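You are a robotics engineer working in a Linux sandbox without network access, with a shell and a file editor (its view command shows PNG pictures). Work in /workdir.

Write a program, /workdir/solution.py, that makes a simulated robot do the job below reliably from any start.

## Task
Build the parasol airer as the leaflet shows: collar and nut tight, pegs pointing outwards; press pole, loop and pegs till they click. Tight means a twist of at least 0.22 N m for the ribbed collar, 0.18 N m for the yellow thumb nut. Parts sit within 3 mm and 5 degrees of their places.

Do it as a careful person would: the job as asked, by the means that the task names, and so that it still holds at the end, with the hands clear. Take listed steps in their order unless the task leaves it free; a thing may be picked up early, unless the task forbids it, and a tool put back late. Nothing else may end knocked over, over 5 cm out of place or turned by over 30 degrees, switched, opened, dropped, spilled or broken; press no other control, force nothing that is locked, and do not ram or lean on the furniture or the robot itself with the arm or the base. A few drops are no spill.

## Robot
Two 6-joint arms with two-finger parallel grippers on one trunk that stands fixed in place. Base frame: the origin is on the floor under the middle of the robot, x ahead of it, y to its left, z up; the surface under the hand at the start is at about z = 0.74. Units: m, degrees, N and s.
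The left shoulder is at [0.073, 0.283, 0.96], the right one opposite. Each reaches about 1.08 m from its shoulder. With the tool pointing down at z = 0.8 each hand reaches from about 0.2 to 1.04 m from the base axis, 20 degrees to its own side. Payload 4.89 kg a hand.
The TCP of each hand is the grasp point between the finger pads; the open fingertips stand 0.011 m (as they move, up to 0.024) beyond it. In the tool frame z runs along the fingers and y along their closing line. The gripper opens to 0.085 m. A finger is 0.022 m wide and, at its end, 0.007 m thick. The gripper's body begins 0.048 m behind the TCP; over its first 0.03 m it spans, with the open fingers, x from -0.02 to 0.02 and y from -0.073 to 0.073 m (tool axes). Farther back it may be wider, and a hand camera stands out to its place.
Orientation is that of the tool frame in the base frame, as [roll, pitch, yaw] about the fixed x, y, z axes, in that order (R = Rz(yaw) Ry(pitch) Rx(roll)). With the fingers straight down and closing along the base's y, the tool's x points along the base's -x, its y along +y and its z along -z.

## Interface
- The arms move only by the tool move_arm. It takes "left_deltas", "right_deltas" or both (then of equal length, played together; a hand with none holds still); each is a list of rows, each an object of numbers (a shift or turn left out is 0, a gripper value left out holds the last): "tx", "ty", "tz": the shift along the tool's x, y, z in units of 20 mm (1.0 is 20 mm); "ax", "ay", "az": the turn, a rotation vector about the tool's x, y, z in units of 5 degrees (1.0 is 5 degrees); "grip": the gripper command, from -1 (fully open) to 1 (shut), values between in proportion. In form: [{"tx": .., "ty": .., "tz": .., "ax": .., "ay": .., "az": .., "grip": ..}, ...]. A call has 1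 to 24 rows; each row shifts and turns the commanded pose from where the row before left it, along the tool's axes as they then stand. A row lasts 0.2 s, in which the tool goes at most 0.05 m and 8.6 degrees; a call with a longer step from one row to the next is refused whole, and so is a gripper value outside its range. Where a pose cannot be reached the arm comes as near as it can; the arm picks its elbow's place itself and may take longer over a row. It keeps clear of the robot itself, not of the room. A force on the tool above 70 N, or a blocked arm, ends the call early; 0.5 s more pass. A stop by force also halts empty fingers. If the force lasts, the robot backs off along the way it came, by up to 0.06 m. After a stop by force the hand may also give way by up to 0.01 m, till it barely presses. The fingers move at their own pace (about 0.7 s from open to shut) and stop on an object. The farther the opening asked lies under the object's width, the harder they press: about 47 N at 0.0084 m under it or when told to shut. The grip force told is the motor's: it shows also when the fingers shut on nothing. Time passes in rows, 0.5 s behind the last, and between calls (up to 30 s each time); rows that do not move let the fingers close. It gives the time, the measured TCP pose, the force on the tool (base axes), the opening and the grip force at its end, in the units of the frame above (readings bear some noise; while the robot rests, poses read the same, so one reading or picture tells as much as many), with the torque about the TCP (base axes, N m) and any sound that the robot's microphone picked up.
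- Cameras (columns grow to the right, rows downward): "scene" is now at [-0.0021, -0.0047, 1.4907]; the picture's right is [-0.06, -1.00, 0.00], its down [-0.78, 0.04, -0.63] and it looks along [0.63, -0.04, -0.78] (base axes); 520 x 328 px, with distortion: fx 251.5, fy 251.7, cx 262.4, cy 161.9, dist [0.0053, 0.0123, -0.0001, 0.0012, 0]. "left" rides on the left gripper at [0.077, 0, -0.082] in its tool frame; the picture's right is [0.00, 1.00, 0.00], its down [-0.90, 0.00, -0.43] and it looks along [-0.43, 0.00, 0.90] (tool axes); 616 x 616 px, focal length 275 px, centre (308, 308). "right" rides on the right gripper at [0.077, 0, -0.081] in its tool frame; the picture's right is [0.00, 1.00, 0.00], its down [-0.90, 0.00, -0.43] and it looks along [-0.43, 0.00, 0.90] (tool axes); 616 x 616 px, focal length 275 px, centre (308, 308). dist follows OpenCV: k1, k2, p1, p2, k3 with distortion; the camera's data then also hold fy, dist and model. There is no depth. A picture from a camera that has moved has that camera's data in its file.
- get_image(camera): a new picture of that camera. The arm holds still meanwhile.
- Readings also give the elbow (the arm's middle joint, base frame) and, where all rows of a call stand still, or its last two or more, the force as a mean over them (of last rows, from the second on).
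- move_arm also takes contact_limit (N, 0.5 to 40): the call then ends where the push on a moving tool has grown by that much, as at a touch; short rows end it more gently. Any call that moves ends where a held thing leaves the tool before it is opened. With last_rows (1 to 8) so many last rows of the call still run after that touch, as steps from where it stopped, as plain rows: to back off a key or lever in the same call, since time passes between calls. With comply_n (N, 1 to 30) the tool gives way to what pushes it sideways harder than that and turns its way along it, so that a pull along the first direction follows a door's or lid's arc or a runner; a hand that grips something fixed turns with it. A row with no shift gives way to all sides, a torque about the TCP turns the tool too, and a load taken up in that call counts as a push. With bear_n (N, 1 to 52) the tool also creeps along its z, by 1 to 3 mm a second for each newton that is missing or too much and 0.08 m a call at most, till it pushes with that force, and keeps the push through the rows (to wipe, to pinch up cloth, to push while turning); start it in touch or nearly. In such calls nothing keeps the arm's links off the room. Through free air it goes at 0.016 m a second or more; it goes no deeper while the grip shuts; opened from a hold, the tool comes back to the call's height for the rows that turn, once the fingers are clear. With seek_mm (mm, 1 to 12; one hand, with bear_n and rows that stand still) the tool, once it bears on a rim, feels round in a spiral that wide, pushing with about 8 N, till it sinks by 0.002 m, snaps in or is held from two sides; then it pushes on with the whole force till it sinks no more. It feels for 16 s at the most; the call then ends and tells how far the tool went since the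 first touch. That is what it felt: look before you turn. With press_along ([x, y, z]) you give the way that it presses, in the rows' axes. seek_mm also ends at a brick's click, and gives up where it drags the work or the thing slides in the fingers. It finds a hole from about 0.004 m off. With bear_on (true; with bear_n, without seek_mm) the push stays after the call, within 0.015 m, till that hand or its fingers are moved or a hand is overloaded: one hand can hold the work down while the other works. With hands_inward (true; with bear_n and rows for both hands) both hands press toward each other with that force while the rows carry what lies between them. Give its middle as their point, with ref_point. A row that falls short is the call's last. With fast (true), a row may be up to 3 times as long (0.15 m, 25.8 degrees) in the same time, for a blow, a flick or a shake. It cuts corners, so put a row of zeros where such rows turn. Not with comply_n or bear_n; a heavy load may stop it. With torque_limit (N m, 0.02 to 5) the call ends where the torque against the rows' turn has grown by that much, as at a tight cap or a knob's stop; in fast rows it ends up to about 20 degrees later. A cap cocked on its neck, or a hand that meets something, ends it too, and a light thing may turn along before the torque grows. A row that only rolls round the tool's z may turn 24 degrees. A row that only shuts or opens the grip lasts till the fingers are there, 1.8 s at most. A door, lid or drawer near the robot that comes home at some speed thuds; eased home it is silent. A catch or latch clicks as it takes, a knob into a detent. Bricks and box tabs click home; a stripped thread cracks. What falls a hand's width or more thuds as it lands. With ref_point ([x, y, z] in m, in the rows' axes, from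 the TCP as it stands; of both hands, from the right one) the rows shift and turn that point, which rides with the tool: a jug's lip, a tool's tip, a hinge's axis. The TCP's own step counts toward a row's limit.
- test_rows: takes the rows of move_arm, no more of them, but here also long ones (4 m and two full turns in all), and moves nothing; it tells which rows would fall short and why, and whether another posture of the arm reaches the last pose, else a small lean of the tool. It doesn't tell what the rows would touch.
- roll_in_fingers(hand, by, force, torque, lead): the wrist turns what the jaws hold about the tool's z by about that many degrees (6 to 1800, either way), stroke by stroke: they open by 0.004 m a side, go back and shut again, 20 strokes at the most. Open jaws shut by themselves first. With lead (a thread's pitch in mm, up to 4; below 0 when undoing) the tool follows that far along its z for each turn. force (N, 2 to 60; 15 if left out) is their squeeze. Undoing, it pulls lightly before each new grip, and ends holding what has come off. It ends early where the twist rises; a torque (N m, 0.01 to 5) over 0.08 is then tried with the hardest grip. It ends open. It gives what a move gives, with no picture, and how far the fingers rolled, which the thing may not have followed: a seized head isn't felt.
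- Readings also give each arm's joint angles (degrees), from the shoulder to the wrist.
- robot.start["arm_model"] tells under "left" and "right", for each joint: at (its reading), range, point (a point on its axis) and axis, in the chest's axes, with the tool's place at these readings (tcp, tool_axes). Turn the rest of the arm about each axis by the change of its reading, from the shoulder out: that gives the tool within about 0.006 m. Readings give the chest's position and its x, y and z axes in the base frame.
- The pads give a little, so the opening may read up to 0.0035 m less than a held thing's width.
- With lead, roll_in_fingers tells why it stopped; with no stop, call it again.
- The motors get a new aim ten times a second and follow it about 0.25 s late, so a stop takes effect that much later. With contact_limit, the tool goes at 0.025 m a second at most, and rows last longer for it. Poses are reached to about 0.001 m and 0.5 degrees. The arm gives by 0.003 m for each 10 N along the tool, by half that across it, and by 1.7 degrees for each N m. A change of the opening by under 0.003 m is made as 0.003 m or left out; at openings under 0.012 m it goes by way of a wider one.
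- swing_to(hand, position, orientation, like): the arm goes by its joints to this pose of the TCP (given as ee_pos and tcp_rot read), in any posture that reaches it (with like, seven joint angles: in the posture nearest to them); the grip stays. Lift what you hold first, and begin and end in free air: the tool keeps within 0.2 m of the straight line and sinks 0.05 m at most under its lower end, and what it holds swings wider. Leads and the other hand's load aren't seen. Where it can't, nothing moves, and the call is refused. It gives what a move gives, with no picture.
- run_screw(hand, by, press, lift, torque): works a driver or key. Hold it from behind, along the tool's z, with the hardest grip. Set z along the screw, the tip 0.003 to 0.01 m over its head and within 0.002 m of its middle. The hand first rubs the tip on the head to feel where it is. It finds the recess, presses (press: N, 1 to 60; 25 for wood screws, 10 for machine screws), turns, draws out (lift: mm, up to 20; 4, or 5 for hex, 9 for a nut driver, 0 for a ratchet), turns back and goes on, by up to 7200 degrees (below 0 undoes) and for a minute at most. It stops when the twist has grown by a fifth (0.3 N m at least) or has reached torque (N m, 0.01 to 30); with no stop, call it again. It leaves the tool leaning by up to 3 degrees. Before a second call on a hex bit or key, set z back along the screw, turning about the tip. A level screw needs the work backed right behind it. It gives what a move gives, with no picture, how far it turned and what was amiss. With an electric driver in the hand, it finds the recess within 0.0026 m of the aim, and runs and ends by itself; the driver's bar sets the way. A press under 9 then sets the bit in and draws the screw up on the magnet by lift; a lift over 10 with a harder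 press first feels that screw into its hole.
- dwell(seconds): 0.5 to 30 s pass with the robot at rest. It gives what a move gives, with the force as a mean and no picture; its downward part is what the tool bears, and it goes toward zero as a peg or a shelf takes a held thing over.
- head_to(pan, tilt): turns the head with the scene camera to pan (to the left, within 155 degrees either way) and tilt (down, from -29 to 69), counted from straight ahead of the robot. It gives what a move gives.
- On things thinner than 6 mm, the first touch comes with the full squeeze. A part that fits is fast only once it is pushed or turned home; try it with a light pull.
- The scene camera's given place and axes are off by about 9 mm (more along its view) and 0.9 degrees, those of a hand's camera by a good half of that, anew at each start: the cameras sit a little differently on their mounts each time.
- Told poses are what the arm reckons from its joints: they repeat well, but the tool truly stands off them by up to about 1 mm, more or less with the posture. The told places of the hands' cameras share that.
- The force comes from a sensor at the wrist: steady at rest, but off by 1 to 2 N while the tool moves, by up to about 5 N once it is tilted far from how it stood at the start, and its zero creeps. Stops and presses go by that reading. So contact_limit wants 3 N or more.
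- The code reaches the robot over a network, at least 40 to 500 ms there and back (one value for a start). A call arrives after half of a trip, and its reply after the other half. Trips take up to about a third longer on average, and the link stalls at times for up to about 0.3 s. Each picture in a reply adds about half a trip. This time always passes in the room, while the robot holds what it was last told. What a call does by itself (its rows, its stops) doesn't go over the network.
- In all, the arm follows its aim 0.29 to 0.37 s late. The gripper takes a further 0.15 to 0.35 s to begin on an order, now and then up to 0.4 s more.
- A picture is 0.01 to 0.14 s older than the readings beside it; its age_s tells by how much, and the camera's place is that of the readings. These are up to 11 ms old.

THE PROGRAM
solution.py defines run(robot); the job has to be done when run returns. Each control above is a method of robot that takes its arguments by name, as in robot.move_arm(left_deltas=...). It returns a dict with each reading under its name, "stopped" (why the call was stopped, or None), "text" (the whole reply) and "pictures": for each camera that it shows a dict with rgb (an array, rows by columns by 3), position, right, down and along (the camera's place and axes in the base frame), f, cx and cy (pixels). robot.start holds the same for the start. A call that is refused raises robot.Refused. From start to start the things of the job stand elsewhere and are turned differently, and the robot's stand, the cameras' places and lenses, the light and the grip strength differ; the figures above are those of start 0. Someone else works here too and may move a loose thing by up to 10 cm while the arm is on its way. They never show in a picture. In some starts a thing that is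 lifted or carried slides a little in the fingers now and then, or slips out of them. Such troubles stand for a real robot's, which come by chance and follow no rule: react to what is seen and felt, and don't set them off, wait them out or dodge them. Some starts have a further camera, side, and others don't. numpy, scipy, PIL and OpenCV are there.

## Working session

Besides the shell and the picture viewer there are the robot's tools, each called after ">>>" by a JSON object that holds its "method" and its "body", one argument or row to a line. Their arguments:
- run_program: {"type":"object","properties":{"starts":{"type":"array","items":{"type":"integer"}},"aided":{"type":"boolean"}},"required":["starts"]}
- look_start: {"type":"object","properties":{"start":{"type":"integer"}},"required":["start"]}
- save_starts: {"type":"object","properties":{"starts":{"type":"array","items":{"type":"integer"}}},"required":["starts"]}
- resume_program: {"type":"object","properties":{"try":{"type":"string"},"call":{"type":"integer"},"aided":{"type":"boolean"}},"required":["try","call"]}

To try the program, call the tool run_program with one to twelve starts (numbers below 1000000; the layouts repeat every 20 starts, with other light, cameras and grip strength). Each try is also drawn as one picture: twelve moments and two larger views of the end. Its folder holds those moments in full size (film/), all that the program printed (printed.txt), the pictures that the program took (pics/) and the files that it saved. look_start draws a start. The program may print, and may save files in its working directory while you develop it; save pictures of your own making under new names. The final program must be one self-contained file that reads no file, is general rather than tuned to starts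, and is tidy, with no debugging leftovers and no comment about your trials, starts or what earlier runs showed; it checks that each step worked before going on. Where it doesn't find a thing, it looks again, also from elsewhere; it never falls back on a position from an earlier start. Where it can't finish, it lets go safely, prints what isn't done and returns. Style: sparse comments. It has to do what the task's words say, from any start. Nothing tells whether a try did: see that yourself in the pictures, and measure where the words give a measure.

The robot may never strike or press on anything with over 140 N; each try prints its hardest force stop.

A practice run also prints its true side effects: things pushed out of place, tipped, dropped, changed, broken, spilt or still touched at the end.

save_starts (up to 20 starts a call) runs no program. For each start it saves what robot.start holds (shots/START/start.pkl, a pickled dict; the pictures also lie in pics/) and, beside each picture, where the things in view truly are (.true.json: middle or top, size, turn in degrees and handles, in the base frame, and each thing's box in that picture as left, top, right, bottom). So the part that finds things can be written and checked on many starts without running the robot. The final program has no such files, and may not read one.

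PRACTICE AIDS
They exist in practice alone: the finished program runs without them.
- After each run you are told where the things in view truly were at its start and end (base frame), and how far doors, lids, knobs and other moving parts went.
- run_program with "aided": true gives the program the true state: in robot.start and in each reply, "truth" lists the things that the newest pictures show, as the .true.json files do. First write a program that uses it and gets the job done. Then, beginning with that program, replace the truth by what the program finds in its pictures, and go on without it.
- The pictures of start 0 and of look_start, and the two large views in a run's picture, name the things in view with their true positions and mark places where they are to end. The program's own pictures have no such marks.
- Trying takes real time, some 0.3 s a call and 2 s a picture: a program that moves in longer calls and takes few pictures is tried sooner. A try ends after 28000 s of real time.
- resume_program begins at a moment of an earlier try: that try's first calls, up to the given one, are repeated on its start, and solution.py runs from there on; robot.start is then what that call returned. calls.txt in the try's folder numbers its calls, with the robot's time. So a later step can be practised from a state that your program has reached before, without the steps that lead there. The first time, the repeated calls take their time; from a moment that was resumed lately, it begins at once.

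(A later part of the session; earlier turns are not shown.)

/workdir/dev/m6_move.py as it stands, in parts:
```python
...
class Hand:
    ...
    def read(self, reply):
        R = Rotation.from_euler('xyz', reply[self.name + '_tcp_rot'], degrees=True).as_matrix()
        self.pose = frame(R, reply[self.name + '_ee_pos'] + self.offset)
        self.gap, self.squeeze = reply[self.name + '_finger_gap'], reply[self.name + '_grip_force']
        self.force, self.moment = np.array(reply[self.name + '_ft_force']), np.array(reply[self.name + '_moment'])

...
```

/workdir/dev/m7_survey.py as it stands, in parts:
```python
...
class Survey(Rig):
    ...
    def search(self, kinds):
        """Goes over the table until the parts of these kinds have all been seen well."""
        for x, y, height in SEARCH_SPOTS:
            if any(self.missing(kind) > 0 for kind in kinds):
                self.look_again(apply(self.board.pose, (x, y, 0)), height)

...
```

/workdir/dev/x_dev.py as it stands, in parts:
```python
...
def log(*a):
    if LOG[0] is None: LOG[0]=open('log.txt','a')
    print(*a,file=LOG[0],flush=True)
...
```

View /workdir/pics/a.png

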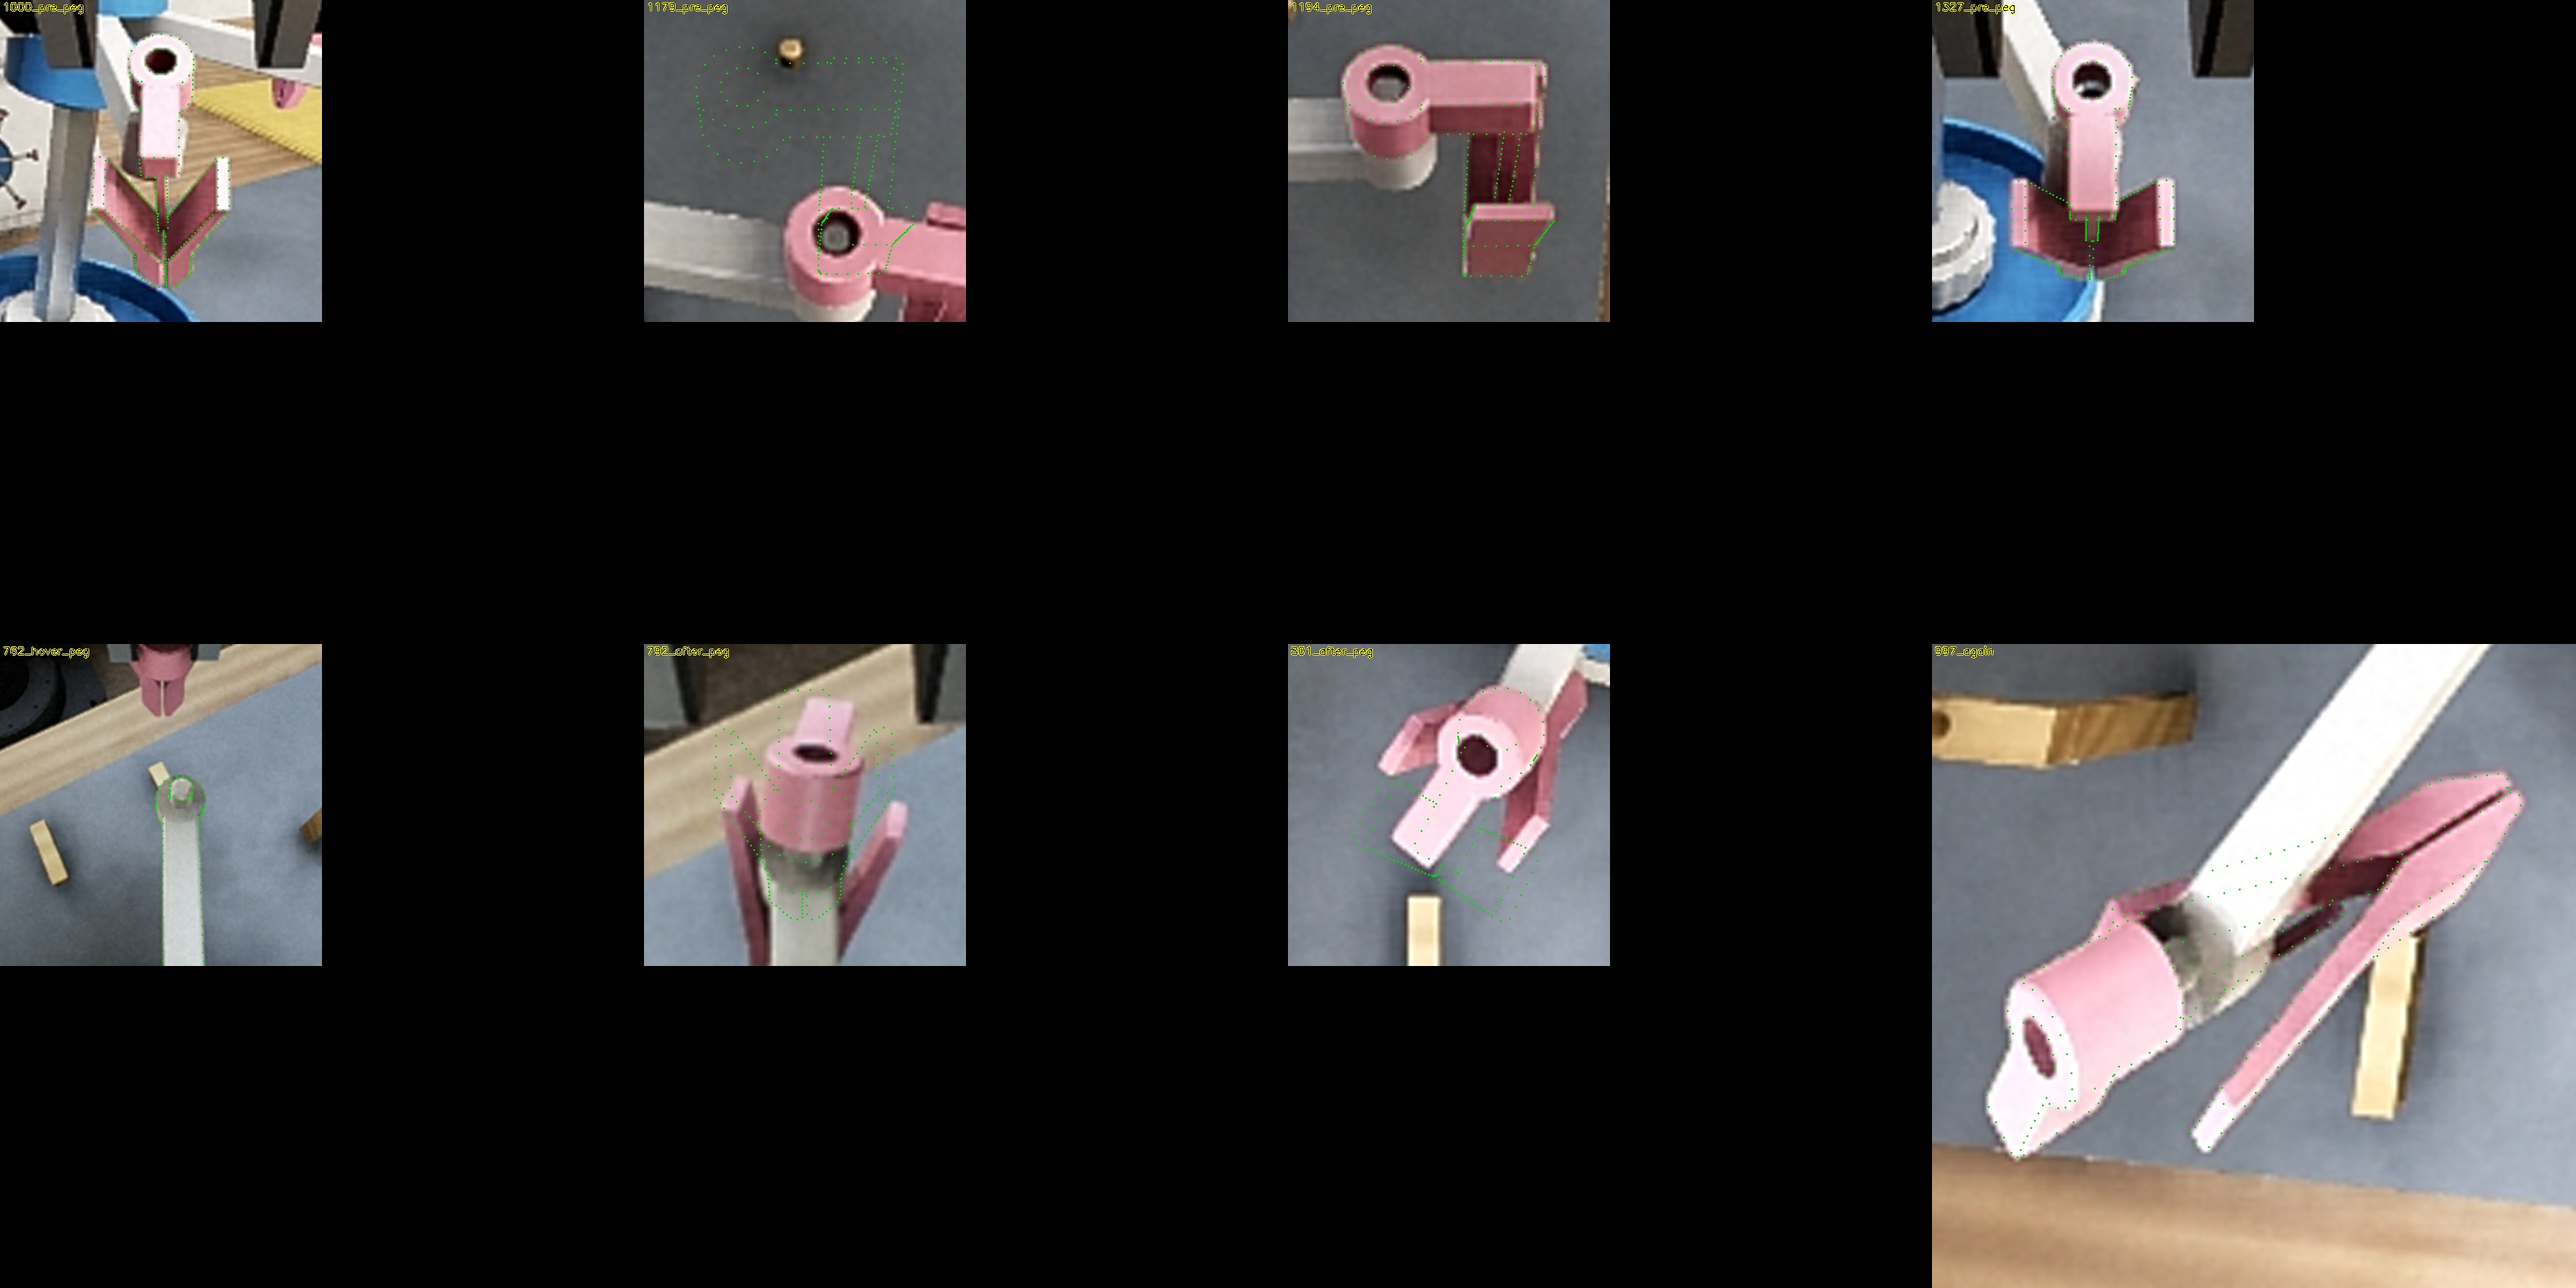

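```bash
cd /workdir; python3 - <<'EOF'
import re,glob
for r in ('023_start29','024_start30','024_start32','024_start33','023_start25'):
    L=open(f'runs/{r}/log.txt').read().split('\n'); kind=None; out=[]
    for i,l in enumerate(L):
        if l.startswith('held '): kind=l.split()[1]; F=[]; h=None
        m=re.search(r'F\((\S+) (\S+) (\S+)\)',l)
        if kind and m: F.append(int(m[3]))
        if kind and l.startswith('height') and h is None: h=l[7:]
        if 'snap' in l:
            nxt=next(x for x in L[i:] if x.startswith('height') or x.startswith('=='))
            out.append(f'{kind} first {h} F{F[-7:]} end {nxt[7:12]}')
    print(r); print('\n'.join(out))
EOF
grep -nE "^plan arm|^drag|TROUBLE|no route|^again arm \(-[5-9]" runs/024_start33/log.txt | cut -c1-200 | sed -n 1,26p
```

```text
023_start29
pole first 1.4 (1.0 -1.4) F[0, 1, 1, 8, 12, 20, 25] end -0.1 
loop first 0.7 (-1.2 0.4) F[2, 1, 6, 12, 17, 22, 27] end -1.0 
peg first 3.4 (-0.2 -0.8) F[1, 2, 7, 12, 16, 20, 19] end -3.3 
peg first 4.5 (-0.4 -0.7) F[2, 6, 10, 13, 17, 21, 20] end -2.3 
peg first 5.5 (1.0 -0.6) F[5, 10, 13, 16, 20, 25, 22] end -3.6 
peg first 3.9 (0.2 0.3) F[2, 1, 5, 9, 13, 16, 16] end -2.2 
peg first 5.9 (0.2 -0.7) F[1, 5, 10, 12, 18, 22, 20] end -1.2 
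peg first 3.7 (0.4 -0.7) F[0, 4, 10, 13, 18, 23, 21] end -3.7 
024_start30
pole first 1.2 (1.6 -0.4) F[1, 4, 11, 16, 21, 26, 31] end -0.4 
loop first 1.8 (-0.1 0.4) F[5, 9, 14, 20, 25, 30, 35] end 0.1 (
peg first 3.0 (-0.6 -0.3) F[1, 0, 5, 8, 12, 15, 15] end -2.9 
peg first 3.6 (1.3 -0.9) F[0, 4, 8, 10, 14, 18, 16] end -4.2 
peg first 4.2 (0.1 0.4) F[0, 4, 7, 11, 14, 17, 16] end -2.6 
peg first 5.9 (0.6 -0.5) F[0, 0, 4, 8, 11, 16, 16] end -0.7 
peg first 8.6 (2.9 -1.0) F[3, 2, 5, 9, 13, 16, 14] end -2.7 
peg first 7.9 (1.1 -0.9) F[0, 4, 9, 13, 17, 22, 21] end 0.6 (
024_start32
pole first 1.5 (0.9 -0.4) F[-1, -1, 5, 9, 16, 23, 26] end 0.2 (
loop first 12.7 (-0.1 -0.3) F[3, 2, 7, 13, 17, 22, 27] end 2.3 (
peg first 4.9 (-0.1 0.5) F[0, 0, 0, 5, 10, 10] end 0.7 (
peg first 5.5 (0.1 -0.7) F[5, 8, 11, 15, 18, 22, 21] end -2.1 
peg first 6.9 (0.1 -0.4) F[0, 4, 8, 12, 16, 20, 19] end -1.1 
peg first 5.4 (0.1 -0.9) F[0, 5, 9, 12, 16, 20, 19] end -1.2 
peg first 7.0 (0.4 0.2) F[8, 11, 15, 18, 22, 25, 25] end -1.3 
peg first 4.7 (0.1 0.4) F[1, 1, 5, 9, 12, 16, 16] end -1.3 
024_start33
pole first 0.5 (0.0 -1.3) F[8, 14, 18, 24, 30, 36, 39] end -0.7 
023_start25
pole first 1.6 (0.6 -0.1) F[-2, 4, 10, 14, 19, 25, 26] end -0.0 
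175:plan arm (142.4 199.6 -3.7) (85.5 -3.0 -91.1) left 0.76 w12 o28 (136.9 107.7 26.7) (-175.5 0.0 88.7) | left 0.86 w12 o26 (-21.3 240.0 154.0) (-135.0 0.0 155.0) | right 0.84 w10 o24 (-98.7 240.0 14
210:plan arm (-74.6 138.7 4.8) (93.1 -1.8 83.1) left 2.54 w13 o20 (-54.3 207.1 29.4) (-163.9 0.0 83.2) | left 0.64 w13 o27 (-54.8 -212.8 102.7) (141.5 0.0 50.0) | right 0.61 w10 o24 (-65.2 -267.2 97.3
220:TROUBLE Trouble('the fingers did not close on the arm') 
242:again arm (-77.9 138.5 5.6) (92.1 -1.3 84.7) 0.62 -> 0.53 seen 684 moved 3.4
244:drag arm (-77.9 138.5 5.6) (92.1 -1.3 84.7) (12.0 -20.8 0.0) left (-67.3 189.8 36.1) (-180.0 -0.0 180.0)
268:again arm (-67.5 117.9 5.0) (89.0 -1.3 84.8) 0.53 -> 0.09 seen 759 moved 1.7
272:drag arm (-77.9 138.7 5.9) (92.2 -1.1 84.9) (12.0 -20.8 0.0) left (-67.3 189.8 36.3) (-180.0 -0.0 180.0)
296:again arm (-67.2 118.4 5.4) (88.9 -1.4 84.8) 0.59 -> 0.09 seen 750 moved 1.5
300:drag arm (-77.9 138.5 5.5) (91.7 -1.4 84.8) (12.0 -20.8 0.0) left (-67.3 189.8 36.2) (-180.0 -0.0 180.0)
324:again arm (-67.0 118.1 4.5) (88.1 -1.5 84.9) 0.59 -> 0.09 seen 757 moved 1.5
328:drag arm (-77.6 138.4 5.1) (91.7 -1.2 84.9) (12.0 -20.8 0.0) left (-67.3 189.8 35.6) (-180.0 -0.0 180.0)
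352:again arm (-67.0 117.9 4.6) (88.3 -1.3 84.8) 0.58 -> 0.08 seen 784 moved 1.6
356:plan arm (-15.1 323.8 19.1) (0.6 -0.1 0.1) left 0.57 w10 o26 (14.9 323.6 42.4) (179.4 0.1 -179.9) | left 0.64 w10 o20 (0.5 -49.0 199.2) (-180.0 -0.0 90.1)
379:plan arm (-15.3 286.9 19.5) (0.9 -0.1 -0.0) left 0.64 w10 o26 (14.6 286.5 42.8) (179.1 0.1 180.0) | left 1.06 w10 o20 (43.3 23.4 199.2) (-180.0 0.0 -150.5)
402:plan arm (-15.9 213.3 19.3) (0.1 -0.2 -0.1) left 0.81 w10 o26 (14.1 213.2 42.6) (179.9 0.2 179.9) | left 1.07 w10 o20 (-42.5 -25.7 199.2) (180.0 -0.0 29.9)
424:plan arm (128.6 319.0 5.6) (90.0 0.1 127.5) left 0.53 w12 o28 (77.0 395.6 27.4) (-180.0 0.0 127.5) | left 0.96 w12 o26 (-26.8 222.0 151.5) (135.0 0.0 -50.0) | right 0.87 w10 o24 (-93.2 258.0 148.5
431:TROUBLE Trouble('the fingers met something on their way in') 
442:plan arm (129.2 319.5 5.4) (91.2 -0.1 127.5) left 0.33 w12 o28 (107.9 357.4 27.4) (-178.8 0.0 127.5) | left 0.95 w12 o26 (-38.6 239.0 149.8) (135.0 0.0 -50.0) | right 0.87 w10 o24 (-81.4 241.0 150
476:plan arm (-77.8 138.4 6.9) (96.1 -0.9 84.8) left 2.46 w13 o24 (-57.5 218.2 29.8) (-160.9 0.0 84.9) | left 0.74 w13 o27 (-30.8 225.8 152.5) (141.5 0.0 -50.0) | right 0.64 w10 o24 (-89.2 254.2 147.5
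486:TROUBLE Trouble('the fingers did not close on the arm') 
500:again arm (-79.6 137.6 6.5) (96.7 -1.2 83.8) 0.54 -> 0.14 seen 662 moved 2.0
503:plan arm (-83.9 137.8 7.2) (98.9 -1.4 84.7) left 2.95 w13 o20 (-61.4 228.3 30.4) (-158.1 0.0 84.9) | left 0.74 w13 o27 (-27.1 221.8 152.7) (141.5 0.0 -50.0) | right 0.64 w10 o24 (-92.9 258.2 147.3
511:TROUBLE Trouble('the fingers did not close on the arm') 
525:again arm (-88.8 137.7 5.9) (96.7 -1.6 84.4) 0.58 -> 0.54 seen 700 moved 5.1
527:drag arm (-88.8 137.7 5.9) (96.7 -1.6 84.4) (12.0 -20.8 0.0) left (-66.1 194.0 37.2) (-180.0 -20.0 -150.0)
548:again arm (-78.7 116.9 6.6) (93.8 -1.7 84.2) 0.54 -> 0.10 seen 692 moved 2.0
```

```bash
cd /workdir; sed -n '214,219p;480,485p;506,510p;427,430p' runs/024_start33/log.txt | cut -c1-150 | sed -E 's/ M\([^)]*\)//; s/position=.*\] ([LR]) p/\1 p/'; grep -nE "^plan arm|^drag|TROUBLE|no route" runs/024_start33/log.txt | cut -c1-230 | sed -n 19,26p; grep -B9 -m1 "no route" runs/024_start33/log.txt | cut -c1-150; ls runs/024_start33/ck_* | sed 's/.*ck_//' | tr '\n' ' '; grep -n "def pointing_down" -A8 dev/m1_geom.py
```

```text
#187 t452 n3  L p(-41.7 204.9 79.2) e(-1.0 -0.5 1.8) 0.2 F(1 -0 0) g20.0/0 
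pre arm (0.1 0.1 0.0) (0.1 -0.8 -0.0) 0.69 167
#189 t456 n12 contact_limit=10 L p(-55.1 206.2 31.2) e(-0.7 -1.0 1.7) 0.2 F(1 -0 0) g20.0/0 
#191 t458 n1  L p(-54.1 205.8 34.0) e(0.3 -1.4 4.5) 0.3 F(3 -1 6) g0.0/31 J[11.0, 39.8, 0.0, 88.6, 112.6, 88.7, -85.9] TEST every ro
#193 t460 n1  L p(-54.0 205.8 34.2) e(0.4 -1.4 4.7) 0.2 F(1 -0 0) g20.0/0 J[11.0, 39.9, 0.0, 88.4, 112.3, 88.7, -85.9] TEST every r
#194 t462 n5  L p(-41.2 204.0 84.3) e(-0.9 -0.3 2.0) 0.0 F(1 0 -1) g20.0/0 
pre arm (-0.1 1.0 0.0) (0.6 0.5 -0.2) 0.65 152
#339 t763 n12 contact_limit=10 L p(77.0 397.3 42.9) e(0.3 0.5 14.9) 0.1 F(-0 0 1) g28.1/0 row 10 (left hand): TOUCH
#340 t764 swing_to L p(77.0 397.3 43.0) e(0.3 0.5 15.0) 0.2 F(0 0 1) g27.
#341 t765 n5  L p(76.9 397.1 93.0) e(-0.1 -0.1 0.0) 0.0 F(0 0 1) g27.6/0 
pre arm (0.4 0.4 -0.0) (1.4 -1.8 -0.4) 0.65 173
#385 t846 n12 contact_limit=10 L p(-58.8 218.3 30.8) e(-1.7 -0.2 0.2) 0.4 F(2 0 -0) g22.8/0 
#386 t848 n1  L p(-56.9 218.1 34.1) e(0.2 -0.4 3.5) 0.2 F(2 -0 2) g0.0/31 row 1 (left hand): the held thing left the tool; the comm
#387 t849 swing_to L p(-56.9 218.1 34.1) e(0.2 -0.4 3.5) 0.2 F(2 -0 1) 
#388 t850 n1  L p(-56.9 218.1 34.0) e(0.0 0.0 -0.1) 0.0 F(2 -0 -0) g23.9/0 
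#389 t852 n5  L p(-41.1 216.9 81.6) e(-0.6 0.4 0.4) 0.0 F(2 0 -1) g23.9/0 
pre arm (1.0 1.3 -0.1) (1.2 -1.7 -0.5) 0.62 160
#404 t887 n12 contact_limit=10 L p(-60.3 229.3 31.8) e(-0.0 -0.2 0.5) 0.1 F(2 1 -0) g20.0/0 
#406 t888 n1  L p(-59.2 228.6 34.6) e(1.1 -0.9 3.3) 0.3 F(3 -3 7) g0.0/31 J[8.9, 41.0, 0.0, 86.0, 105.2, 88.4, -86.3] TEST every row
#408 t890 n1  L p(-59.2 228.6 34.6) e(1.1 -0.9 3.3) 0.1 F(2 0 -1) g20.0/0 J[8.9, 41.0, 0.0, 85.8, 105.0, 88.5, -86.3] TEST every row
#409 t892 n5  L p(-40.2 227.3 81.0) e(0.4 0.3 0.0) 0.0 F(1 0 -1) g20.0/0 
552:drag arm (-89.1 137.5 5.5) (93.0 -1.4 84.3) (12.0 -20.8 0.0) left (-66.1 194.0 36.7) (-180.0 -20.0 -150.0)
577:plan arm (-89.0 137.9 5.8) (93.9 -1.5 84.4) left 3.55 w30 o41 (-95.7 132.4 28.7) (170.9 0.0 84.5) | left 1.29 w30 o44 (-53.7 262.0 144.2) (128.5 -20.0 -50.0) | right 1.23 w10 o24 (-66.3 218.0 155.8) (128.8 21.1 130.9) | right 
584:no route [array([0., 0.]), array([0.02, 0.02])] (589.3 91.6 777.7) (170.9 0.0 84.5) (631.5 222.2 893.0) (128.5 -20.0 -50.0)
585:TROUBLE Trouble('no free way for the left hand') 
588:no route [array([0., 0.]), array([0.02, 0.02])] (589.3 91.6 777.7) (170.9 0.0 84.5) (593.0 -296.7 810.4) (167.0 0.5 119.0)
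589:TROUBLE Trouble('no free way for the left hand') 
591:no route [array([0., 0.]), array([0.02, 0.02])] (589.3 91.6 777.7) (170.9 0.0 84.5) (562.3 -337.8 810.4) (167.0 0.5 89.0)
592:TROUBLE Trouble('no free way for the left hand') 
== checkpoint 458 call 458
urgent [('arm', '(-82 192 7)')]
plan arm (-89.0 137.9 5.8) (93.9 -1.5 84.4) left 3.55 w30 o41 (-95.7 132.4 28.7) (170.9 0.0 84.5) | left 1.29 w30 o44 (-53.7 262.0 144.2) (128.5 -20.0
#459 t993 n1  L p(-102.8 167.4 159.6) e(-0.2 -0.0 0.4) 0.2 F(-1 0 1) M(-0.09 -0.06 -0.04) g40.5/0 
#460 t996 n12  L p(-103.7 133.1 78.4) e(-0.0 -0.0 0.3) 0.3 F(-0 0 1) M(-0.03 -0.03 0.01) g40.5/0 
pre arm (-0.2 -1.0 -0.1) (-0.5 -1.4 -0.1) 0.74 143
#462 t1001 n12 contact_limit=10 L p(-95.8 131.3 29.4) e(0.3 -0.1 0.5) 0.3 F(-0 0 1) M(-0.03 -0.03 0.00) g40.5/0 
#463 t1002 n1  L p(-95.9 131.3 29.8) e(0.2 -0.1 0.9) 0.3 F(-0 0 2) M(-0.02 0.00 0.00) g29.9/40 
#464 t1003 n1 contact_limit=15 L p(-95.9 131.3 29.7) e(0.2 -0.1 0.8) 0.3 F(-1 0 2) M(-0.05 -0.04 0.00) g29.9/41 
no route [array([0., 0.]), array([0.02, 0.02])] (589.3 91.6 777.7) (170.9 0.0 84.5) (631.5 222.2 893.0) (128.5 -20.0 -50.0)
018.pkl 035.pkl 048.pkl 057.pkl 073.pkl 086.pkl 116.pkl 133.pkl 154.pkl 183.pkl 194.pkl 229.pkl 248.pkl 267.pkl 286.pkl 302.pkl 318.pkl 335.pkl 341.pkl 380.pkl 389.pkl 409.pkl 439.pkl 458.pkl 464.pkl 465.pkl 91:def pointing_down(p, yaw=0.0, lean=0.0):
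92-    return shift(p) @ turn(Z, yaw) @ turn(Y, 180 - lean)
93-
94-
95-def about(T, point):
96-    return shift(point) @ T @ shift(-np.asarray(point))
97-
98-
99-# ---------------------------------------------------------------- the arms
```

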